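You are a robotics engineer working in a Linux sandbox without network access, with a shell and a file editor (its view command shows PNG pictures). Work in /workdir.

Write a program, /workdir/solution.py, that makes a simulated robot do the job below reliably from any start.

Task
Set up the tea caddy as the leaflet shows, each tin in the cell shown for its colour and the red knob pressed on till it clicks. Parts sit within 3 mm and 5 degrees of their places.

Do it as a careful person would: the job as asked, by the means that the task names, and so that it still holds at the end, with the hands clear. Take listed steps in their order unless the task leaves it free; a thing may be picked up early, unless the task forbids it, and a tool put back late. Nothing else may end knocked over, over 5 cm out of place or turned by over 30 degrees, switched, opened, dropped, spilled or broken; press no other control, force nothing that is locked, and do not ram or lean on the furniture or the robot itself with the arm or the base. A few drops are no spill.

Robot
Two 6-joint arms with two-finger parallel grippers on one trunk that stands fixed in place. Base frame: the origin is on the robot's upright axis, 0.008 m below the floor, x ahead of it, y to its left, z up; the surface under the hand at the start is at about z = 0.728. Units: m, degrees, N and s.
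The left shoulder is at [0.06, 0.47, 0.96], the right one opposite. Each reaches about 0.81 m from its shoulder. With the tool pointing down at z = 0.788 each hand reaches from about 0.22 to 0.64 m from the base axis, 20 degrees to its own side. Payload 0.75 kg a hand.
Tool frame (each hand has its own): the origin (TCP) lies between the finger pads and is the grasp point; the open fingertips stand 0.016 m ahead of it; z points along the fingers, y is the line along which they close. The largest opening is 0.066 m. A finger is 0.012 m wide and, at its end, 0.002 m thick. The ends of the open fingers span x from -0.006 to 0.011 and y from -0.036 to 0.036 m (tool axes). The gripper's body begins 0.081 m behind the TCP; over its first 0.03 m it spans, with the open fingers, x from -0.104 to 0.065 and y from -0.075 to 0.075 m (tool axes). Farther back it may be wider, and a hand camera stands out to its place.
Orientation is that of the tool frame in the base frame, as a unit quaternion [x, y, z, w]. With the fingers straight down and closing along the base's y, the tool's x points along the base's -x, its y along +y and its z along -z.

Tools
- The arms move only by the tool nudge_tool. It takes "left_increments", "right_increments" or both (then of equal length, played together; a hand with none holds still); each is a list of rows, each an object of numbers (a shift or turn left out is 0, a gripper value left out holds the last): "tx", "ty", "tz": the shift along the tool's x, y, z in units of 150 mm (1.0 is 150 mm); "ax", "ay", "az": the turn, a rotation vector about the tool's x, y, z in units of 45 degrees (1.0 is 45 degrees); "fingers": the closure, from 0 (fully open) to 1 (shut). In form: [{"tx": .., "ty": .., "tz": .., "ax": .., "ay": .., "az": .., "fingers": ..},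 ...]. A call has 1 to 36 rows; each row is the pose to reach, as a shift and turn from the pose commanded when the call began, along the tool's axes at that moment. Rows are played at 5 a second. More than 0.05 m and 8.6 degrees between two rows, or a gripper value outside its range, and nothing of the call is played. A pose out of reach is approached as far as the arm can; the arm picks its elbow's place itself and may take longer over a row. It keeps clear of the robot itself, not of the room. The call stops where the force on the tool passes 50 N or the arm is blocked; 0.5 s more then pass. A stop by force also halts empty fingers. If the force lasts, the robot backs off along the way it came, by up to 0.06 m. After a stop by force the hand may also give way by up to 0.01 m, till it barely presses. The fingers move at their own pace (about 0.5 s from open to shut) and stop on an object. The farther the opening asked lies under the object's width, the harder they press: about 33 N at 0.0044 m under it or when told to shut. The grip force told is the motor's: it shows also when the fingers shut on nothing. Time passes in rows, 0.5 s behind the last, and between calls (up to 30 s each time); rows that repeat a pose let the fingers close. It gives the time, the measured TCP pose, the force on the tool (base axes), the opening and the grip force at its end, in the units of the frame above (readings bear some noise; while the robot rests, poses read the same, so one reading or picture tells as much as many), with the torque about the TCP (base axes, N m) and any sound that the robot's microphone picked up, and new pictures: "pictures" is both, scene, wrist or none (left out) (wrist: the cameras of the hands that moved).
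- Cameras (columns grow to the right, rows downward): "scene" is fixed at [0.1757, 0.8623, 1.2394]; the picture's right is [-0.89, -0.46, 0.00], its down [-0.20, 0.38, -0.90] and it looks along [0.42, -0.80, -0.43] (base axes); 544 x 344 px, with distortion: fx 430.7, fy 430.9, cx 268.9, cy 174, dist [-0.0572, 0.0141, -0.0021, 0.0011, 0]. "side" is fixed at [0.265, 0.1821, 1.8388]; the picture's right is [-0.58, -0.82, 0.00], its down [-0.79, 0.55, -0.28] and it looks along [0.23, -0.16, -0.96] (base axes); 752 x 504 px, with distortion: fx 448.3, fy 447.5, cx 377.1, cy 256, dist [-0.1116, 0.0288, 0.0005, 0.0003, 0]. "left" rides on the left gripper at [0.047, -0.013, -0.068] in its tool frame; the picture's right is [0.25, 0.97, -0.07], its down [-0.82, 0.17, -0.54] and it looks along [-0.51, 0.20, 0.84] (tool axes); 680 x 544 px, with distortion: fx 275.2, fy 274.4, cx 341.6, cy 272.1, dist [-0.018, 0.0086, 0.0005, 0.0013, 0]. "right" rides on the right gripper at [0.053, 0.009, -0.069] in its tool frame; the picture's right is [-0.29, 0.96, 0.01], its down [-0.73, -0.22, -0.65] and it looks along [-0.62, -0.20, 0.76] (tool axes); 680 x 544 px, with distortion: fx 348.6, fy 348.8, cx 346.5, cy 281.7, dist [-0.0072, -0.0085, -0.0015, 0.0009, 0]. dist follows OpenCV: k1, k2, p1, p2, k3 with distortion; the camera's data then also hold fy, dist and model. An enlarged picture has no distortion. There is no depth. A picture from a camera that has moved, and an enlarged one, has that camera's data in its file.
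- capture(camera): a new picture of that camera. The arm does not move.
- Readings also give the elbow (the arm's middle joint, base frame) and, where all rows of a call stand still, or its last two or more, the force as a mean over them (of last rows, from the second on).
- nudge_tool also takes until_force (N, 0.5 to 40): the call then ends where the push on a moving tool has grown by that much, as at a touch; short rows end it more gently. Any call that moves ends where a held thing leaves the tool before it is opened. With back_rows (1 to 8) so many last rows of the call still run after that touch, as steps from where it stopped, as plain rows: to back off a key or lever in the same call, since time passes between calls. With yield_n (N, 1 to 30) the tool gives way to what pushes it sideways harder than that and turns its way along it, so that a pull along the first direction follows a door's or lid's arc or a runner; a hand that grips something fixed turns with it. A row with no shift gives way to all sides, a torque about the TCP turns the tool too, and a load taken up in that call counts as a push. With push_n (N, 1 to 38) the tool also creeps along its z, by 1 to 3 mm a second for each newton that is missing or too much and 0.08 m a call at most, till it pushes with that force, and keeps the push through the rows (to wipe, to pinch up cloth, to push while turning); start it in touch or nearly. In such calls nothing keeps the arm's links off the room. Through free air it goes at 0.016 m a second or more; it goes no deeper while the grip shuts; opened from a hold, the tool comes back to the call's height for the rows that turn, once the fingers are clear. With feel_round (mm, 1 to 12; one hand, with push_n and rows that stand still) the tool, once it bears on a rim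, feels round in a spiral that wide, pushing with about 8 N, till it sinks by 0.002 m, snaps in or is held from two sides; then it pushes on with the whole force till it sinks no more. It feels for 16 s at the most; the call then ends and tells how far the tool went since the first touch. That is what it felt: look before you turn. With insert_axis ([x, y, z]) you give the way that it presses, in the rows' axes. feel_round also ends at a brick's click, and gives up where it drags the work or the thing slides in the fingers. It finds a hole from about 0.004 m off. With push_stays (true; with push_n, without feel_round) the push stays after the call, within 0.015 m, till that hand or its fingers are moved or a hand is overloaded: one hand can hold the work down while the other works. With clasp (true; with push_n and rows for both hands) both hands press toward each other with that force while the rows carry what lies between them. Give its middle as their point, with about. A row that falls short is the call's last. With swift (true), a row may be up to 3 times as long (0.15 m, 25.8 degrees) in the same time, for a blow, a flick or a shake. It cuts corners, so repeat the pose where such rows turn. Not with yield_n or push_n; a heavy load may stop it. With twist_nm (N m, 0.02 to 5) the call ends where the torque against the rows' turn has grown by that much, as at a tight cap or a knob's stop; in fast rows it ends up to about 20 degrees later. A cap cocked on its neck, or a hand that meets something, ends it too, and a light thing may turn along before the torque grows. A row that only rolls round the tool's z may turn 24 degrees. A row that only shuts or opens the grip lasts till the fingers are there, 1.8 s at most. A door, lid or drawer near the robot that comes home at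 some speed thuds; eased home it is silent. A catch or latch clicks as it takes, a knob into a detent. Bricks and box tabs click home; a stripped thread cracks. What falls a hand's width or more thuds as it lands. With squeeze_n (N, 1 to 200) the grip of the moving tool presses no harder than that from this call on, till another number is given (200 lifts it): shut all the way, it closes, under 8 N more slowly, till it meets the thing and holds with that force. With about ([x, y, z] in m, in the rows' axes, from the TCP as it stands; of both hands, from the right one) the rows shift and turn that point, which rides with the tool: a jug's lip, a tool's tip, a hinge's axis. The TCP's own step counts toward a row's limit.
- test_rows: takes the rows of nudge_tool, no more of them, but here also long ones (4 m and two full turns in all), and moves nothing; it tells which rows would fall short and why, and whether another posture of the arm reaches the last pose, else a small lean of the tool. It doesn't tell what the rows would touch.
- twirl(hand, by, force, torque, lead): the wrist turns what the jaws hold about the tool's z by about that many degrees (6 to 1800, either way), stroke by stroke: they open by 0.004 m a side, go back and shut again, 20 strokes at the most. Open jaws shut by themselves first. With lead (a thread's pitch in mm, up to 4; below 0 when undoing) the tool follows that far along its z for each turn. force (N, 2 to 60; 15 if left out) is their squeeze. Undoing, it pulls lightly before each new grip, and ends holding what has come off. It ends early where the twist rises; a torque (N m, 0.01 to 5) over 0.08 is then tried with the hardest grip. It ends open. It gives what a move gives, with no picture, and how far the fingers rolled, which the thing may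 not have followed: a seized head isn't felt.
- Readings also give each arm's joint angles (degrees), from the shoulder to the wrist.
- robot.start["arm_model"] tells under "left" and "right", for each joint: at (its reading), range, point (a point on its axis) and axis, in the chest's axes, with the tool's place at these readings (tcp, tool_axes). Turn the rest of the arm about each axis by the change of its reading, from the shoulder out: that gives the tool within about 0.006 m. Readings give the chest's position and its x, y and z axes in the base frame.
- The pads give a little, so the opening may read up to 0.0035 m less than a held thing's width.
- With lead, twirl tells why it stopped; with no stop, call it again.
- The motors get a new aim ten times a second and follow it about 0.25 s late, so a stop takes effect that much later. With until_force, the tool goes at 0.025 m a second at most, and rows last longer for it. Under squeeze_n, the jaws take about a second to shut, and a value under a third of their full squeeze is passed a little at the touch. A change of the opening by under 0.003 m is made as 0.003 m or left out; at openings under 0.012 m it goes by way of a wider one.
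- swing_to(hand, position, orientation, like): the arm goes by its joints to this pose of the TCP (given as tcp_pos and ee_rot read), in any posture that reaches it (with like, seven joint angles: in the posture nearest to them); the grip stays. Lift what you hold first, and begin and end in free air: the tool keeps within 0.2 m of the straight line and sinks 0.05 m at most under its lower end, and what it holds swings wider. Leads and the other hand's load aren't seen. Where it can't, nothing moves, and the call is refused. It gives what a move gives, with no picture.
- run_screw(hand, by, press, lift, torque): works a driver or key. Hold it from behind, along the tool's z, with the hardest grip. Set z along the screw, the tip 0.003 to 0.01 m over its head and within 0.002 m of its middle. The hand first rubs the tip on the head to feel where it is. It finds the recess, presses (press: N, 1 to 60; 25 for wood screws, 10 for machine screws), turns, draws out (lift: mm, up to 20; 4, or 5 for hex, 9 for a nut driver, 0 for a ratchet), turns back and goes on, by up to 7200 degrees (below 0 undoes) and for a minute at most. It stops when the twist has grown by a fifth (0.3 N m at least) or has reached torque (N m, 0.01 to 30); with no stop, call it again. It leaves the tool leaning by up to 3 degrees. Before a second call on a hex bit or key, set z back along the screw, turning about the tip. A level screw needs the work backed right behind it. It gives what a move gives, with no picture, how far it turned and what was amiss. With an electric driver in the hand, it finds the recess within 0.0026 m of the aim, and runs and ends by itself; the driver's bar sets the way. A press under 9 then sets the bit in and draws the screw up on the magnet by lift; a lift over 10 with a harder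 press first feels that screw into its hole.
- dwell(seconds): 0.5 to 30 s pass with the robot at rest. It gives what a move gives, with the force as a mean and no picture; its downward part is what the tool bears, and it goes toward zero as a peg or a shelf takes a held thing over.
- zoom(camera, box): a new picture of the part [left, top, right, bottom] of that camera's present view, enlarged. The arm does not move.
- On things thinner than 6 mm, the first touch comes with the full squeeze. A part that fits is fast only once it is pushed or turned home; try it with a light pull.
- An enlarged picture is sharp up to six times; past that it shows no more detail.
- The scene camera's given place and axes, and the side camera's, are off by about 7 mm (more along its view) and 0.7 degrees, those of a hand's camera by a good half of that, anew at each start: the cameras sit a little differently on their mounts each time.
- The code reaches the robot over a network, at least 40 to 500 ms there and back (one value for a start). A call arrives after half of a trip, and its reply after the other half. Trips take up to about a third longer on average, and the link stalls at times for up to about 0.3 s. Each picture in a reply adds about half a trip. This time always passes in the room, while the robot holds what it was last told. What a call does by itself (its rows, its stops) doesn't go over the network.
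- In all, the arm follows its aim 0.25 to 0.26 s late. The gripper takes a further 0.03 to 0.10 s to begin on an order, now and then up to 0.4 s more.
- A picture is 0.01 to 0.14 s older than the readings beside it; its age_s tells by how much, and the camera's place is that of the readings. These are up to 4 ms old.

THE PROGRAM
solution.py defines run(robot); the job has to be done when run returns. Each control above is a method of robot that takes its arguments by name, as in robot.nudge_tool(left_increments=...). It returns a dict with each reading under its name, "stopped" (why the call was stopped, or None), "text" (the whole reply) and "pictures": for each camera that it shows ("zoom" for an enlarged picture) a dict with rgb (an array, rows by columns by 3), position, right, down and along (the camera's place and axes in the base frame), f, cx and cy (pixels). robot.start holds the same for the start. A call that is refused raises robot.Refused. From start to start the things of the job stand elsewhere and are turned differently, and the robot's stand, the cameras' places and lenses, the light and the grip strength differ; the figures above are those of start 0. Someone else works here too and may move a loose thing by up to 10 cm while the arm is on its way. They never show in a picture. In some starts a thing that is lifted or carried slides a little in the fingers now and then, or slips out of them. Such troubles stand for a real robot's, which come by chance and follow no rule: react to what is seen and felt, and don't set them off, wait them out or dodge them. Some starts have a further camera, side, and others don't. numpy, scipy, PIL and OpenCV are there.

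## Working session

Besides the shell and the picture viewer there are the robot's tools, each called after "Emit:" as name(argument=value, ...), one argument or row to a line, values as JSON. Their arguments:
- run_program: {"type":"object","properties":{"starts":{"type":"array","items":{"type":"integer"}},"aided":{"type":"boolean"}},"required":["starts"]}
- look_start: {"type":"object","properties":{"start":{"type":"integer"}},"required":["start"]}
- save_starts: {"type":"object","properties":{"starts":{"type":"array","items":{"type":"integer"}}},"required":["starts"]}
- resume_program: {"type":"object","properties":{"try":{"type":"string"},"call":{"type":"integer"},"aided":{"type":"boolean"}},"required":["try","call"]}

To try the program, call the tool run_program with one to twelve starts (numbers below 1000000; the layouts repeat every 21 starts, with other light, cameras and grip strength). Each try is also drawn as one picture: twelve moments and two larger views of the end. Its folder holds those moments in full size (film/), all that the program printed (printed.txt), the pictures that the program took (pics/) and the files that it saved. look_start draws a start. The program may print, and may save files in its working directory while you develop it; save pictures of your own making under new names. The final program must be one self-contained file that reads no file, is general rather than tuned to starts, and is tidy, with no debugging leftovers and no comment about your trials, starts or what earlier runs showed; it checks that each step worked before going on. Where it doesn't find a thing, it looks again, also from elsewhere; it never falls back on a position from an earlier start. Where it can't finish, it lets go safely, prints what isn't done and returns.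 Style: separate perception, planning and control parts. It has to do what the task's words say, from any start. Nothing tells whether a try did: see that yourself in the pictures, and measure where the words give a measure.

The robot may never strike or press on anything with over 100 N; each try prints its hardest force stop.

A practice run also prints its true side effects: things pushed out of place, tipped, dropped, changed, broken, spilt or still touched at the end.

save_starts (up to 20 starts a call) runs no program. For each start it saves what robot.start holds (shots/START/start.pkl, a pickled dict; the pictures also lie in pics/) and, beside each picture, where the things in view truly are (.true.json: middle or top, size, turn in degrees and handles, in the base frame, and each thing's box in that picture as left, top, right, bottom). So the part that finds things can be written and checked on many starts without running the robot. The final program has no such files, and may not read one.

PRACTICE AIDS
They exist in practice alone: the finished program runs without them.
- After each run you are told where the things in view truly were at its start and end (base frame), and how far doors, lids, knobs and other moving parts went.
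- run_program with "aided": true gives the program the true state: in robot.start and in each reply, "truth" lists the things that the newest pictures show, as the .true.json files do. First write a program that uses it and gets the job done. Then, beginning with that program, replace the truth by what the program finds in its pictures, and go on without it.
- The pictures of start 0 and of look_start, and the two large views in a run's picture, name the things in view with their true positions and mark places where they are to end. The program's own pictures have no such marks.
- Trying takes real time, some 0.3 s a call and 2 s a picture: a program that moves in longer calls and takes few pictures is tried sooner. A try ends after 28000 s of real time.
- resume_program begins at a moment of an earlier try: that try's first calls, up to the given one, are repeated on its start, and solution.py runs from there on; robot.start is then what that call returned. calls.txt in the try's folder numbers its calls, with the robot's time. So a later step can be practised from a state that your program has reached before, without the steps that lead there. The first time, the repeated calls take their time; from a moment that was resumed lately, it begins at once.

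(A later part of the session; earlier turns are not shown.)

```bash
cd /workdir && cat src/f_finding.py src/g_calibration.py
```

```text
# Brightness against the table's, as a logarithm, for the colours that have no hue.
BRIGHTNESS = {"white": (0.2, 9), "black": (-9, -0.35), "grey": (-9, -0.45)}
CLEARLY = 0.6
LYING = pose(turn(Y * np.pi / 2))


def resemblance(tones, colour):
    """How much each tone (two chroma values and the brightness) looks like the colour, from 0 to 1."""
    hue = np.array(CHROMA[colour], np.float32)
    share = np.clip(tones[..., :2] @ hue / (hue @ hue + 1e-6), 0.6, 1.2)
    misfit = ((tones[..., :2] - share[..., None] * hue) ** 2).sum(-1) / (0.07 + 0.16 * norm(hue)) ** 2
    misfit += ((tones[..., 2] - np.clip(tones[..., 2], *BRIGHTNESS.get(colour, (-1.2, 9)))) / 0.1) ** 2
    return np.exp(-misfit / 2)


def pixel_grid(view, step):
    return np.stack(np.meshgrid(*(np.arange(n // step) * step + (step - 1) / 2 for n in view.size)), -1)


def tones_of(view, world):
    """The picture's chroma and brightness, balanced on the table top."""
    rgb = cv2.GaussianBlur(view.rgb, (3, 3), 0)
    tones = np.dstack([chroma(rgb), np.log(rgb.max(2) + np.float32(6))])
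    pixels, eye = pixel_grid(view, 12).reshape(-1, 2), view.camera.p
    rays = view.rays(pixels)
    spots = eye + rays * (eye[2] - world.table) / np.maximum(-rays[:, 2:], 1e-3)
    bare = (np.abs(spots[:, :2] - (0.48, 0)) < (0.25, 0.55)).all(1) & (first_hits(eye, spots, world.known + view.masks)[1] < 0)
    columns, rows = pixels[bare if bare.sum() > 30 else ...].astype(int).T
    return tones - np.median(tones[rows, columns], axis=0) + np.float32([*CHROMA["table"], 0])


def probes_of(body, stance, count=48):
    """Points in the body's upper part, and points close beside it, in its own frame."""
    shape = body.shape
    placed = apply(stance, shape.vertices)
    lo, hi = placed.min(0) - (0.016, 0.016, 0), placed.max(0) + (0.016, 0.016, 0)
    lo[2] = hi[2] - (4 * MM if shape is TIN and stance[2, 2] > 0.5 else 0.7 * (hi[2] - lo[2]))
    points = np.random.default_rng(0).uniform(lo, hi, (3000, 3))
    beside = (hull_planes(placed[:, :2]) @ np.c_[points[:, :2], np.ones(len(points))].T).max(0)
    points = apply(inverse(stance), points)
    return [body.scale * points[chosen][:count] for chosen in (shape.distance(points) < 0, np.abs(beside - 0.01) < 0.005)]


class Search:
    """Finds things on the table: the views vote by colour for poses, and the edges decide among the best."""

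    STEP = 6 * MM

    def __init__(self, views, world, middle=(0.52, 0), reach=(0.34, 0.66)):
        self.views, self.world = views, world
        self.tones = [cv2.resize(tones_of(view, world), None, fx=1 / 4, fy=1 / 4, interpolation=cv2.INTER_AREA) for view in views]
        self.rays = [view.rays(pixel_grid(view, 4).reshape(-1, 2)) for view in views]
        self.depths = [np.where(self._paper(*seen), 0, np.inf) for seen in zip(views, self.tones, self.rays)]
        self.behind = [np.full(len(rays), "", "U8") for rays in self.rays]
        spans = [np.arange(m - r - 0.12, m + r + 0.12, self.STEP) for m, r in zip(middle, reach)]
        self.grid = np.stack(np.meshgrid(*spans, indexing="ij"), -1)
        self.allowed = (np.abs(self.grid - middle[:2]) < reach).all(-1) & over_table(self.grid)
        self.levels = {}
        self.cover([world.trunk], masks=True)

    def _paper(self, view, tones, rays):
        """The white areas that are too large for a tin, with what is printed on them."""
        white = (resemblance(tones, "white") > 0.3).astype(np.uint8)
        labels = cv2.connectedComponents(white)[1]
        depth = (view.camera.p[2] - self.world.table) / np.maximum(-rays[:, 2], 0.2)
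        large = np.bincount(labels.ravel(), (4 * depth / view.focal[0]) ** 2) > 0.02
        return cv2.morphologyEx(white * large[labels], cv2.MORPH_CLOSE, np.ones((13, 13))).ravel() > 0

    def cover(self, bodies, masks=False):
        """Note for each pixel how far away these bodies are, and their colour."""
        for view, rays, depth, behind in zip(self.views, self.rays, self.depths, self.behind):
            shown = [*bodies, *view.masks * masks]
            distance, index = first_hits(view.camera.p, view.camera.p + rays, shown)
            nearer = distance < depth
            depth[nearer], behind[nearer] = distance[nearer], np.array([b.colour for b in shown])[index[nearer]]

    def likeness(self, colour):
        """For each view, how much each pixel speaks for the colour, and up to what depth it can tell."""
        for tones, depth, behind in zip(self.tones, self.depths, self.behind):
            tones, depth = tones.reshape(-1, 3), depth.copy()
            likeness = resemblance(tones, colour)
            for known in set(behind) - {""}:
                there = behind == known
                likeness[there] *= likeness[there] > resemblance(tones[there], known)
                if norm(np.subtract(CHROMA[known], CHROMA[colour])) < 0.1:
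                    depth[there] = 0
            yield likeness, depth

    def share(self, likeness, level):
        """The share of the views in which each grid point at this level has the colour."""
        points = np.dstack([self.grid, np.full(self.allowed.shape, self.world.table + (level + 0.5) * self.STEP)])
        if level not in self.levels:
            self.levels[level] = [(np.where(view.holds(p), (p + 0.5) // 4 @ (1, view.size[0] // 4), 0).astype(np.int16),
                                   np.where(view.holds(p), np.linalg.norm(points - view.camera.p, axis=2), np.inf).astype(np.float16))
                                  for view in self.views for p in [view.project(points)]]
        seen = [(alike[cells], far < depth[cells]) for (alike, depth), (cells, far) in zip(likeness, self.levels[level])]
        return sum(alike * free for alike, free in seen) / (1 + sum(free for _, free in seen))

    def scores(self, body, stances):
        """How well the body's colour fits at each grid point; a stance is its pose over the table's origin."""
        share = cache(partial(self.share, list(self.likeness(body.colour))))
        scores = np.zeros((len(stances), *self.allowed.shape), np.float32)
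        for probes, weight in zip(probes_of(body, stances[0]), (1, -0.8)):
            for stance, score in zip(stances, scores):
                for x, y, z in apply(stance, probes) / self.STEP:
                    score += weight / len(probes) * np.roll(share(max(int(z), 0)), (-round(x), -round(y)), (0, 1))
        return scores

    def peaks(self, scores, stances, count=6):
        """The poses with the highest scores, some way apart."""
        scores = np.where(self.allowed, scores, -1)
        for _ in range(count):
            k, *cell = np.unravel_index(np.argmax(scores), scores.shape)
            spot = self.grid[tuple(cell)]
            yield shift((*spot, self.world.table)) @ stances[k]
            scores[:, np.linalg.norm(self.grid - spot, axis=-1) < 30 * MM] = -1
            if scores.max() < 0.08:
                return

    def gains(self, colour, point):
        """For each view, what each pixel is worth to the silhouette of a thing near this point."""
        return [np.float32((likeness - 0.4) * ((depth > norm(point - view.camera.p)) | (depth > 0.1) & (likeness > 0.4)))
                .reshape(view.size[::-1] // 4) for view, (likeness, depth) in zip(self.views, self.likeness(colour))]

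    def overlaps(self, bodies, gains, reach=0):
        """For each view, how well the silhouettes cover their colour when shifted, and the best shift (px)."""
        solids = [body.outside(solid) for body in bodies for solid in body.shape.solids]
        points, ends = np.vstack(solids), np.cumsum(list(map(len, solids)))[:-1]
        for view, gain in zip(self.views, gains):
            silhouette = np.zeros(np.add(gain.shape, 2 * reach), np.float32)
            pixels = np.clip((view.project(points) + 0.5) / 4 + reach, -999, 999).astype(np.int32)
            for part in np.split(pixels, ends):
                cv2.fillConvexPoly(silhouette, cv2.convexHull(part), 1)
            scores = cv2.matchTemplate(silhouette, gain, cv2.TM_CCORR) if reach else (silhouette * gain).sum(keepdims=True)
            _, score, _, corner = cv2.minMaxLoc(scores)
            yield score, 4.0 * (reach - np.array(corner))

    def coverage(self, body, markers, point):
        """A function that tells for a pose of the body how well the markers' silhouettes cover their colours."""
        gains = {marker.colour: self.gains(marker.colour, point) for marker in markers}

        def score(T):
            body.put(T)
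            return sum(score for colour in gains
                       for score, _ in self.overlaps([b for b in markers if b.colour == colour], gains[colour]))

        return score

    @staticmethod
    def polish(body, T, score, freedoms=(0, 1, 5), steps=(12, 12, 6, 3)):
        """Shift and turn the body, on the table unless it has more freedoms, to where the score is best."""
        for step, freedom in itertools.product(steps, freedoms):
            move = np.eye(6)[freedom] * step * MM * (1 if freedom < 3 else 0.6 / body.shape.radius)
            middle = pose(turn(Z * yaw_of(T @ pose(turn(Z * np.pi / 2)))), apply(T, body.shape.centre * body.scale))
            T = max([middle @ twist(sign * move) @ inverse(middle) @ T for sign in (0, -1, 1)], key=score)
        return T

    def merit(self, body, T, spread):
        """Fit the body, with what it carries, from this pose on; 0 unless its edges are there."""
        group = self.world.group(body)
        body.put(T)
        fit = Fit(list(itertools.product(self.views, group)), [b for b in self.world.things if not b.lost or b in group],
                  {body: spread_about(body, shift(body.middle), spread)}, (1, 0.6, 0.3, 0.1))
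        count, share = fit.support()
        return fit.evidence() * (count > 15 and share > 0.35)

    def accept(self, body):
        body.put(body.T, self.world.carrier_of(body))
        for b in self.world.group(body):
            b.lost = False
        self.cover(self.world.group(body))

    def tumbled(self, body):
        """Poses for a part that has come to rest on other things, in any way."""
        likeness = list(self.likeness(body.colour))
        cloud = np.array([np.maximum(self.share(likeness, level) - 0.4, 0) * self.allowed for level in range(26)])
        cloud = gaussian_filter(cloud, 0.35 * body.shape.radius / self.STEP, mode="constant")
        level, *cell = np.unravel_index(np.argmax(cloud), cloud.shape)
        point = np.r_[self.grid[tuple(cell)], self.world.table + (level + 0.5) * self.STEP]
        score = self.coverage(body, [body], point)
        poses = [pose(R, point) @ shift(-body.shape.centre * body.scale) for R in Rotation.random(400, 0).as_matrix()]
        for count, steps in ((16, (24, 12)), (6, (24, 12, 12, 6)), (3, (12, 6, 6, 3, 3))):
            poses = [self.polish(body, T, score, range(6), steps) for T in sorted(poses, key=score)[-count:]]
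        return [T for T in poses if score(T) > 0]

    def guesses(self, body):
        """Lists of poses worth trying, with their spreads: on the table, in a seat, and anywhere."""
        vacancies = self.world.vacancies(body)
        for stances, spread in stances_of(body):
            scores = self.scores(body, stances) * self.allowed
            for T in self.peaks(scores, stances) if scores.max() > 0.08 else ():
                if body.shape not in (TIN, KNOB):
                    T = self.polish(body, T, self.coverage(body, [body], apply(T, body.shape.centre)))
                yield [T], spread
        if body.shape not in (CADDY, RACK):
            yield vacancies, spreads((3, 3, 1), (0.5, 0.5, 0.5))
            yield self.tumbled(body), spreads(4, 5)

    def locate(self, body):
        """Take the best of the guesses; one that is clearly right and on the table ends the search."""
        before, best, most = body.T, None, 0
        for poses, spread in self.guesses(body):
            flips = [body.flipped(T) for T in poses if body.shape not in (CADDY, RACK)]
            for T in poses + flips:
                merit = self.merit(body, T, spread) * plausibility(T)
                if merit > 1.02 * most:
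                    best, most = body.T, merit
            if most > CLEARLY and self.world.carrier_of(body.copy_at(best)) is None:
                break
        body.put(best if most else before)
        if most:
            self.accept(body)


def plausibility(T):
    """Things seldom stand on their heads."""
    return 0.85 if T[2, 2] < -0.9 else 1


def stances_of(body):
    """Groups of poses in which the body can rest over the table's origin, each with the spreads of such a pose."""
    def turned(T, rise=0.0, step=5, middle=0.0, span=180):
        T = shift((rise * MM * Z - apply(T, body.shape.centre) * (1, 1, 0)) * body.scale) @ T
        return [pose(turn(Z * (middle + yaw * DEG))) @ T for yaw in range(-span, span, step)]

    level, round_, askew = spreads((5, 5, 1), (0.1, 0.1, 3)), spreads((5, 5, 1), (0.1, 0.1, 0)), spreads(6, 4)
    if body.shape in (TIN, KNOB):
        radius = TIN_RADIUS if body.shape is TIN else KNOB_RADIUS
        return [([pose()], round_), (turned(LYING, radius, 15), spreads((5, 5, 1), (0.5, 0.5, 8)))]
    if body.shape is ROD:
        return [(turned(LYING, rise, 4), askew) for rise in (ROD_AXIS - 3, 11)]
    if body.shape in (SHORT, LONG, CARD):
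        return [(turned(pose(turn(X * np.pi / 2)), PLATE / 2), askew)]
    return [(turned(pose(), middle=yaw_of(body.T), span=90), level)]


def find_caddy(search, caddy):
    """A rough pose of the caddy, and how far each picture shows it from there, since the arms aren't calibrated yet."""
    def overlaps(T):
        caddy.put(T)
        return list(zip(*search.overlaps([caddy], gains, 12)))

    stances = stances_of(caddy)[0][0]
    voted = next(search.peaks(search.scores(caddy, stances), stances))
    gains = search.gains(caddy.colour, voted[:3, 3])
    best = max([voted @ pose(turn(Z * yaw * DEG)) for yaw in range(-40, 41, 4)], key=lambda T: sum(overlaps(T)[0]))
    return overlaps(best)[1]


def find_rack(search, rack, plates):
    """Find the rack by its plates, and which slots hold the long divider and the card while all are there."""
    (stances, spread), before, slots = stances_of(rack)[0], rack.T, search.world.slots
    orders = [[plate.local for plate in plates]]
    if len(plates) == len(slots):
        orders = [[slots[k] for k in order] for order in itertools.permutations(range(5)) if order[0] < order[1] < order[2]]
    kinds = {plate.shape: plate for plate in plates}
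    maps = {shape: search.scores(plate, [T @ slots[2] for T in stances]) for shape, plate in kinds.items()}

    def scores(order):
        return np.array([sum(np.roll(maps[plate.shape][k], -np.round((T @ slot)[:2, 3] / search.STEP).astype(int), (0, 1))
                             for plate, slot in zip(plates, order)) for k, T in enumerate(stances)])

    def merit(order):
        for plate, slot in zip(plates, order):
            plate.local = slot
        voted = next(search.peaks(scores(order), stances))
        return search.merit(rack, search.polish(rack, voted, search.coverage(rack, plates, voted[:3, 3])), spread)

    if merit(max(sorted(orders, key=lambda order: scores(order).max())[-2:], key=merit)):
        group = [rack, *plates]
        Fit(list(itertools.product(search.views, group)), search.world.known + group,
            {rack: 0.5 * spread, **dict.fromkeys(plates, spreads((10, 0.3, 0.3), 0.2))}, (1, 0.6, 0.3, 0.1))
        search.accept(rack)
    else:
        rack.put(before)


def find_lost(search, world):
    """Search for all things whose places aren't known."""
    search.cover(world.known)
    for body in world.missing:
        if body is world.rack and len(world.group(body)) > 1:
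            find_rack(search, body, world.group(body)[1:])
        elif body.parent is None and body is not world.rest:
            search.locate(body)
    if world.rest.lost and not world.rod.lost:
        middle, axis = world.rod.at(0, 0, ROD_LENGTH / 2), world.rod.T[:3, 2]
        under = pose(turn(Z * np.arctan2(axis[1], axis[0])), (*middle[:2], world.table))
        search.merit(world.rest, under, spreads((8, 8, 0.5), (0.1, 0.1, 5)))
        search.accept(world.rest)


def round_spots(mask):
    """The middle of each round spot in the mask, and the matrix that maps the unit circle to its outline."""
    count, labels, stats, _ = cv2.connectedComponentsWithStats(mask.astype(np.uint8), connectivity=4)
    for k in range(1, count):
        left, top, width, height, area = stats[k]
        if 30 < area < 8000:
            pixels = np.argwhere(labels[top:top + height, left:left + width] == k)[:, ::-1] + (left, top)
            outline = 2 * np.linalg.cholesky(np.cov(pixels.T) + np.eye(2) / 12)
            if area > 0.9 * np.pi * np.linalg.det(outline):
                yield pixels.mean(0), outline


def read_leaflet(view, world):
    """The colours in the leaflet's view from above, back row first and from left to right; None if not seen."""
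    tones = tones_of(view, world)
    wood = np.maximum(resemblance(tones, "oak"), 0.25)
    spots = [spot for colour in ("red", "yellow", "green", "teal", "purple", "black")
             for spot in round_spots(resemblance(tones, colour) > wood)]
    middles = np.array([middle for middle, _ in spots])
    cells = np.array([(column, row, 1) for row in range(2) for column in range(4)])
    patch = np.array([(a, b, 0) for a in (-0.15, 0, 0.15) for b in (-0.15, 0, 0.15)])
    best, most = None, 0.3
    for (first, outline), second in itertools.product(spots, middles):
        across, ray = np.linalg.solve(outline, second - first), view.rays([first])[0]
        right = unit(view.project(view.camera.p + ray + 0.01 * np.cross(ray, Z)) - first)
        if not (2.1 < norm(across) < 3.6 and unit(second - first) @ right > 0.3):
            continue
        axes = np.array([second - first, outline @ (-across[1], across[0])])
        for cell in cells:
            lattice = np.vstack([axes, first - cell[:2] @ axes])
            gaps = np.linalg.norm(((cells @ lattice)[:, None] - middles) @ np.linalg.inv(axes), axis=2)
            near = gaps.min(1) < 0.35
            if near.sum() < 4 or np.linalg.matrix_rank(cells[near]) < 3:
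                continue
            lattice = np.linalg.lstsq(cells[near], middles[gaps.argmin(1)[near]], rcond=None)[0]
            lids = np.median(cv2.remap(tones, np.float32((cells[:, None] + patch) @ lattice), None, cv2.INTER_LINEAR), axis=1)
            lids[:, 2] -= np.median(lids[:, 2]) - 0.1
            likeness = np.array([resemblance(lids, colour) for colour in TIN_COLOURS]).T
            rows, columns = linear_sum_assignment(-likeness)
            if likeness[rows, columns].min() > most:
                best, most = tuple(TIN_COLOURS[k] for k in columns), likeness[rows, columns].min()
    return best


def spreads(shifts, turns):
    """Spreads for a fit, from mm and degrees."""
    return np.r_[np.ones(3) * shifts * MM, np.ones(3) * turns * DEG]


class Shot:
    """A hand camera's picture, with both arms as they stood."""

    def __init__(self, picture, arm, other):
        self.picture = picture
        self.limb, self.other = (Limb(a.chain, a.q, a.width) for a in (arm, other))
        self.view = View(picture, self.limb.camera, self.limb.fingers + self.other.bodies)

    def refresh(self):
        self.limb.place()
        self.other.place()


def calibrate_mount(chain, shots):
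    """Find the camera's place on the hand from the outlines of the fingers."""
    camera, sights = Frame(chain.mount), []
    for shot in shots:
        fingers = [Body(f.name, f.shape, f.colour, f.local) for f in shot.limb.fingers]
        view = View(shot.picture, camera, fingers)
        sights += [(view, finger) for finger in fingers]
    fit = Fit(sights, [], {camera: spreads((3, 3, 6), 0.25)}, rounds=(1.3, 0.8, 0.4, 0.2, 0.1))
    if fit.support()[1] < 0.4:
        raise Trouble(f"the {chain.name} camera doesn't show its fingers clearly")
    chain.mount = camera.local


class Calibration:
    """Joint errors, the parts' scale and the caddy's pose, from the cameras' poses relative to the caddy."""

    ARM_SPREADS = np.array([0.7, 0.5, 0.6, 2.5, 2.5, 3.5, 0, 0.6, 1.2, 4, 4, 0, 0.25, 0.25, 0.25]) * DEG

    def __init__(self, chains, caddy):
        self.chains, self.mounts = chains, [chain.mount for chain in chains]
        self.caddy, self.guess = caddy, caddy.T.copy()
        self.sightings, self.state = {}, np.zeros(35)

    def add(self, shot, aside=None):
        """Locate a shot's camera by the caddy's edges. aside: how far (px) the caddy appears from a rough guess."""
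        camera, limb, caddy = shot.view.camera, shot.limb, self.caddy
        spread = np.diag(spreads(6, 1.5))
        if aside is not None:
            middle = caddy.at(0, 0, RIM / 2)
            pixel = np.clip(shot.view.project(middle), 0, shot.view.size)
            camera.put(pose(turn(np.cross(*shot.view.rays([pixel + aside, pixel]))) @ camera.T[:3, :3], camera.p), limb.tool)
            spread = spread_about(camera, pose(camera.T[:3, :3], middle), spreads((7, 7, 20), 3))
        fit = Fit([(shot.view, caddy)], [caddy], {camera: spread}, rounds=(1, 0.8, 0.6, 0.3, 0.12, 0.03))
        seen = inverse(caddy.T) @ camera.T
        seen[:3, 3] /= caddy.scale
        shot.refresh()
        count, share = fit.support()
        if count > 50 and share > 0.5:
            covariance = spread @ fit.covariance @ spread.T + np.diag(spreads(0.3, 0.06) ** 2)
            whiten = np.linalg.cholesky(np.linalg.inv(covariance)).T
            self.sightings[shot] = (limb.chain, limb.q, limb.chain.levers(limb.q), seen, whiten)

    def _adopt(self, x):
        for chain, mount, values in zip(self.chains, self.mounts, x[:30].reshape(2, 15) * self.ARM_SPREADS):
            chain.offsets, chain.sag = values[:6], values[6:12]
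            chain.mount = shift(PINCH) @ pose(turn(values[12:])) @ shift(-PINCH) @ mount
        self.caddy.scale = 1 + 0.06 * x[30]
        self.caddy.put(self.guess @ twist(np.r_[0.05 * x[31:34], 0, 0, 0.2 * x[34]]))

    def _misfits(self, x):
        self._adopt(x)
        gaps = [whiten @ difference(self.caddy.T @ pose(seen[:3, :3], self.caddy.scale * seen[:3, 3]),
                                    chain.forward(q + chain.offsets + chain.sag * levers) @ chain.mount)
                for chain, q, levers, seen, whiten in self.sightings.values()]
        return np.concatenate([x] + [gap / (1 + gap @ gap / 30) ** 0.25 for gap in gaps])

    def solve(self):
        self.state = least_squares(self._misfits, self.state, ftol=1e-3, max_nfev=20).x
        self._adopt(self.state)


def calibrate_arms(chains, shots, world):
    """Find the caddy, and by it the errors of both arms."""
    for shot in shots:
        shot.refresh()
    asides = find_caddy(Search([shot.view for shot in shots], world), world.caddy)
    calibration = Calibration(chains, world.caddy)
    for rough in (True, False, False):
        for shot, aside in zip(shots, asides):
            calibration.add(shot, aside if rough else None)
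        calibration.solve()
        for shot in shots:
            shot.refresh()
    if any(sum(shot.limb.chain is chain for shot in calibration.sightings) < 3 for chain in chains):
        raise Trouble("the caddy isn't seen clearly")
    world.caddy.lost = False
    world.measure()
```

```bash
cd /workdir && cat src/g_tracking.py src/i_control.py
```

```text
class Unseen(Trouble):
    """A thing isn't where it was thought to be."""

    def __init__(self, body):
        super().__init__(f"the {body.name} isn't where it was expected")
        self.body = body


class Eyes:
    """Takes pictures with the hand cameras and keeps the world's poses up to date."""

    def __init__(self, robot, world, arms):
        self.robot, self.world, self.arms = robot, world, arms

    def _other(self, arm):
        return self.arms[arm is self.arms[0]]

    def shot(self, arm):
        return Shot(self.robot.capture(camera=arm.name)["pictures"][arm.name], arm, self._other(arm))

    def views(self, arm, focus=None):
        """The arm's present view, and an enlargement around the focus points if that shows more."""
        masks = arm.fingers + self._other(arm).bodies
        views = [View(self.robot.capture(camera=arm.name)["pictures"][arm.name], arm.camera, masks)]
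        if focus is not None:
            pixels, size = views[0].project(focus), views[0].size
            half = size / 2 * max(np.max((np.ptp(pixels, axis=0) + 50) / size), 0.25)
            if half[0] < 0.33 * size[0] and views[0].holds(pixels).any():
                middle = np.clip((pixels.min(0) + pixels.max(0)) / 2, half, size - half)
                box = [int(v) for v in np.r_[middle - half, middle + half]]
                views.append(View(self.robot.zoom(camera=arm.name, box=box)["pictures"]["zoom"], arm.camera, masks))
        return views

    def fit(self, views, loose, rounds=(1.0, 0.5, 0.2, 0.06)):
        """Fit the loose bodies with the dividers that stand in them, and trim the poses of the hands that look."""
        bodies = [*loose, *(b for b in self.world.known if b.shape in (SHORT, LONG) and b.parent in loose and b not in loose)]
        looking = [arm for arm in self.arms if any(view.camera is arm.camera for view in views)]
        hands = {arm.tool: spreads(1.0, 0.3) for arm in looking}
        return Fit(list(itertools.product(views, bodies)), [*self.world.known, self.world.trunk], {**loose, **hands}, rounds)

    def track(self, views, loose, optional=(), least=0.4):
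        """Update the loose bodies from the views; all but the optional ones have to show."""
        expected, best, most = {body: body.local for body in loose}, None, -1
        for wider in (1, 3):
            fit = self.fit(views, {body: wider * spread for body, spread in loose.items()})
            fit.undo()
            shares = {body: fit.confidence(body) for body in loose if body not in optional}
            if min(shares.values(), default=1) > most + 0.1 * (most >= least):
                best, most, weakest = fit, min(shares.values(), default=1), min(shares, key=shares.get, default=None)
            if most > 0.7:
                break
        if most < least:
            raise Unseen(weakest)
        best.redo()
        for arm in self.arms:
            arm.adopt_trim()
        for body, local in expected.items():
            if body.parent and np.abs(apply(local, body.shape.vertices) - apply(body.local, body.shape.vertices)).max() > 2 * MM:
                self.prefer(views, body, local, 0.25 * loose[body])

    def evidence_for(self, views, part, local, spread, rounds=(1, 0.4)):
        """How well the part fits the views from this pose on, and the pose that it ends in."""
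        before, part.local = part.local, local
        fit = Fit([(view, part) for view in views], [*self.world.known, self.world.trunk], {part: spread(part)}, rounds)
        found, part.local = part.local, before
        return fit.evidence(), found

    def prefer(self, views, part, local, spread):
        """A wide search may end on a neighbouring edge; take this other pose if it fits the views better."""
        options = [self.evidence_for(views, part, start, lambda _: spread) for start in (part.local, local)]
        part.local = max(options, key=lambda option: option[0])[1]

    def lies_otherwise(self, views, part):
        """Try all the ways in which a tin or the knob can rest where it is; tell whether another one fits better."""
        def weigh(T, spread):
            evidence, T = self.evidence_for(views, part, T, lambda b: spread_about(b, shift(b.middle), spread), (1, 0.5, 0.15))
            return evidence * plausibility(T), T

        spot = shift((*part.middle[:2], self.world.table))
        ([standing], spread), (lying, lying_spread) = stances_of(part)
        options = [weigh(spot @ T, spread) for T in (standing, part.flipped(standing))]
        most, best = max(options + [weigh(spot @ T, lying_spread) for T in lying], key=lambda option: option[0])
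        otherwise = best[:3, 2] @ part.T[:3, 2] < 0.95 and most > max(1.1 * weigh(part.T, spread)[0], CLEARLY)
        part.put(best if otherwise else part.T)
        return otherwise

    def gone(self, views, bodies, update=False):
        """Those of the bodies that these views should show, but don't."""
        missing = []
        for body in bodies:
            middle = shift(body.middle)
            turns = (0.1, 0.1, 0) if body.shape in (TIN, KNOB) else (0.1, 0.1, 2)
            fit = Fit(list(itertools.product(views, self.world.group(body))), [*self.world.known, self.world.trunk],
                      {body: spread_about(body, middle, spreads((4, 4, 0.7), turns))})
            if sum(edges.proof.sum() for edges in fit.edges) > 14 and fit.support()[1] < 0.33:
                missing.append(body)
            if not update or body in missing:
                fit.undo()
        return missing

    def find_in_hand(self, arm, views, spread):
        """Search for a part that has slid or swivelled between the pads; only a clearly better pose is taken."""
        def trial(angle, drop):
            part.local = shift(PINCH - drop * MM * arm.tool.T[2, :3]) @ pose(turn(Y * angle * DEG)) @ shift(-PINCH) @ before
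            fit = self.fit(views, {part: 2 * spread})
            found = part.local
            fit.undo()
            return fit, found

        part, before = arm.held, arm.held.local
        options = [(1.2 * trial(0, 0)[0].evidence(), before)]
        for fit, found in itertools.starmap(trial, itertools.product(range(-60, 61, 12), (0, 8, 16))):
            options.append((fit.evidence() * (fit.confidence(part) > 0.45), found))
        part.local = max(options, key=lambda option: option[0])[1]


# =============================================================================
# Control: moving soft joints that have friction
# =============================================================================

FRICTION = np.array([0.24, 0.6, 0.36, 0.12, 0.04, 0.25]) * DEG   # how far a joint trails its aim
DROOP = np.array([0, 2.3, 1.7, 0, 0, 0]) * DEG                   # per metre of the weight's lever
FINEST = np.array([0.05, 0.07, 0.1, 0.1, 0, 0.15]) * DEG         # smaller corrections are left out
STIFFNESS = np.array([43, 265, 227, 78, 37, 10.4])                # N m per radian
LEARNING = np.array([0.5, 0.6, 0.5, 0.3, 0.2, 0.3])
MOST_ROWS = 36


class Stopped(Trouble):
    """The robot ended a move early."""


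def row_between(A, B):
    step = difference(A, B) / np.repeat([0.15, 45 * DEG], 3)
    return dict(zip(("tx", "ty", "tz", "ax", "ay", "az"), map(float, step)))


class Arm(Limb):
    """A limb with its motors' aim, and the leads of that aim at which each joint starts to move."""

    def __init__(self, name, start):
        chain = Chain(name, start)
        super().__init__(chain, chain.read(start), start[name + "_gripper_width"])
        self.name, self.held, self.exit = name, None, None
        self.aim, self.heading = self.neutral(self.q), np.zeros(6)
        self.forget_leads()

    def forget_leads(self):
        self.leads = {sign: sign * FRICTION for sign in (-1, 1)}

    def grips(self, thickness):
        return max(thickness - 5 * MM, 1.2 * MM) < self.width < thickness + 4 * MM

    def neutral(self, q):
        return q - DROOP * self.chain.levers(q)

    def slack_aim(self):
        return self.neutral(self.q) + (self.leads[1] + self.leads[-1]) / 2

    def pressing_aim(self, force, point=PINCH, q=None):
        """The aim at which the tool, with the joints at q, presses with this force."""
        q = self.q if q is None else q
        bend = self.chain.jacobian(q + self.chain.error(q), point)[:3].T @ force / STIFFNESS
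        slack = (self.leads[1] - self.leads[-1]) / 2
        return self.neutral(q) + self.leads[-1] + slack + bend + np.clip(2 * bend, -slack, slack)

    def adopt_trim(self):
        self.trim = inverse(self.chain.forward(self.q + self.chain.error(self.q))) @ self.tool.local

    def line(self, goal, step=6 * MM):
        """Joint readings along the straight way to the goal."""
        poses = [T @ inverse(self.trim) for T in steps_between(self.tool.T, goal, step)]
        if self.chain.strain(poses[-1]) > 1.25:
            raise Trouble(f"the {self.name} hand can't reach its place")
        return [self.chain.readings_for(T) for T in poses]

    def aims_for(self, path):
        """The motors' aims that draw the joints along a path of readings; the first takes up the slack."""
        aims, aim, resting = [], self.aim, self.q
        self.heading = np.zeros(6)
        for q in path:
            moves = np.abs(q - resting) > FINEST
            lead = np.where(q > resting, self.leads[1], self.leads[-1])
            if not aims:
                aims.append(np.where(moves & ((q > resting) != (aim > self.neutral(resting) + lead)),
                                     self.neutral(resting) + lead, aim))
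            self.heading = np.where(moves, np.sign(q - resting), self.heading)
            aim, resting = np.where(moves, self.neutral(q) + lead, aim), np.where(moves, q, resting)
            aims.append(aim)
        return aims

    def in_rows(self, aims):
        """The aims, with more between them where a step is too long for one row."""
        rows = []
        for a, b in zip([self.aim, *aims], aims):
            step = difference(self.chain.forward(a), self.chain.forward(b))
            rows += list(np.linspace(a, b, int(max(norm(step[:3]) / 0.046, norm(step[3:]) / (8 * DEG))) + 2)[1:])
        return rows

    def learn(self):
        """After a move through free air, correct the leads by those that the joints needed."""
        expected = np.where(self.heading > 0, self.leads[1], self.leads[-1])
        surprise = np.clip(self.aim - self.neutral(self.q) - expected, -DEG, DEG) * np.abs(self.heading) * LEARNING
        for sign in (-1, 1):
            self.leads[sign] = self.leads[sign] + surprise * np.where(self.heading == sign, 1, [0.4] * 3 + [1] * 3)
        width = np.clip(self.leads[1] - self.leads[-1], FRICTION, 3.5 * FRICTION)
        middle = np.clip((self.leads[1] + self.leads[-1]) / 2, -2 * DEG, 2 * DEG)
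        self.leads = {sign: middle + sign * width / 2 for sign in (-1, 1)}


class Rig:
    """Both arms, and all the calls that move them."""

    def __init__(self, robot):
        self.robot, self.reply, self.clicks = robot, robot.start, 0
        self.arms = self.left, self.right = [Arm(name, robot.start) for name in ("left", "right")]

    def other(self, arm):
        return self.right if arm is self.left else self.left

    def _call(self, control, **arguments):
        try:
            self.reply = reply = control(**arguments)
        except self.robot.Refused as refusal:
            raise Stopped(str(refusal)) from refusal
        self.clicks += any(sound in reply["text"] for sound in ("snap", "click"))
        for arm in self.arms:
            arm.q, arm.width = arm.chain.read(reply), reply[arm.name + "_gripper_width"]
            arm.place()

    def reset_aim(self, arm, aim=None):
        """Give the arm an absolute aim, so that later rows count from a known pose."""
        aim = arm.slack_aim() if aim is None else aim
        T = arm.chain.forward(aim)
        try:
            self._call(self.robot.swing_to, hand=arm.name, position=T[:3, 3].tolist(),
                       orientation=Rotation.from_matrix(T[:3, :3]).as_quat().tolist(),
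                       like=list(map(float, self.reply[arm.name + "_joint angles"])))
            arm.aim = aim
        except Stopped:
            arm.aim = arm.q   # where the robot leaves it after a stop or a release

    def play(self, aims, widths=None):
        """Send each arm's aims as rows, with the fingers' opening where one is given."""
        aims = {arm: arm.in_rows(path) for arm, path in aims.items()}
        count = max(map(len, aims.values()))
        for first in range(0, count, MOST_ROWS):
            rows, ends = {}, {}
            for arm, path in aims.items():
                part = [path[min(k, len(path) - 1)] for k in range(first, min(first + MOST_ROWS, count))]
                grip = {"fingers": float(np.clip(1 - widths[arm] / OPENING, 0, 1))} if arm in (widths or {}) else {}
                origin, ends[arm] = arm.chain.forward(arm.aim), part[-1]
                rows[arm.name + "_increments"] = [{**row_between(origin, arm.chain.forward(q)), **grip} for q in part]
            self._call(self.robot.nudge_tool, **rows)
            for arm, aim in ends.items():
                arm.aim = aim
            why = self.reply["stopped"] or ("out of reach" in self.reply["text"] and "a pose was out of reach")
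            if why:
                for arm in aims:
                    self.reset_aim(arm)
                raise Stopped(why)

    def follow(self, paths, widths=None):
        """Move through free air along paths of joint readings."""
        self.play({arm: arm.aims_for(path) for arm, path in paths.items()}, widths)
        for arm in paths:
            arm.learn()

    def settle(self, arm, goal, within=1.2 * MM, points=PINCH, step=6 * MM, tries=6):
        """Go straight to the goal, and correct until the given points of the tool are there."""
        for done in range(tries):
            miss = np.linalg.norm(apply(goal, points) - apply(arm.tool.T, points), axis=-1).max()
            if miss < within and norm(difference(goal, arm.tool.T)[3:]) < 0.8 * DEG:
                return
            if done >= 2 and miss > 9 * MM:
                arm.forget_leads()
                self.relax(arm)
                raise Stopped(f"something is in the {arm.name} hand's way")
            self.follow({arm: arm.line(goal, step)})

    def feed(self, arm, goal, way, point=PINCH, force=3.0, stride=12 * MM):
        """Advance along `way` to the goal in growing steps, pressing with the force (N) on whatever blocks.

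        Returns the distance that is left.
        """
        def miss():
            return apply(goal, point) - apply(arm.tool.T, point)

        step, stalls, aside = 4 * MM, 0, np.zeros(3)
        while miss() @ way > MM and stalls < 2:
            before = miss() @ way
            aimed = max(before - step, 0)
            self.play({arm: arm.aims_for(arm.line(shift(aside - aimed * way) @ goal, 5 * MM))})
            left = miss() @ way
            if left - aimed < min(2.5 * MM, max(0.6 * (before - aimed), MM)):
                step, stalls = min(1.5 * step, stride), 0
                aside = np.clip(aside + 0.35 * (miss() - left * way), -2 * MM, 2 * MM)
            else:
                self.play({arm: [arm.pressing_aim(force * (1 + stalls / 2) * way, point)] * 2})
                step, stalls = 3 * MM, stalls + 1 + (aimed == 0) if before - miss() @ way < 1.5 * MM else 0
        return miss() @ way

    def grip(self, widths):
        self.play({arm: [arm.aim] * 2 for arm in widths}, widths)

    def relax(self, *arms):
        """Stop pressing: bring the aim back to where the joints stand."""
        self.ease({arm: arm.slack_aim() for arm in arms})

    def ease(self, aims):
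        rows = int(max(np.abs(aim - arm.aim).max() for arm, aim in aims.items()) / DEG) + 2
        self.play({arm: list(np.linspace(arm.aim, aim, rows + 1)[1:]) for arm, aim in aims.items()})
```

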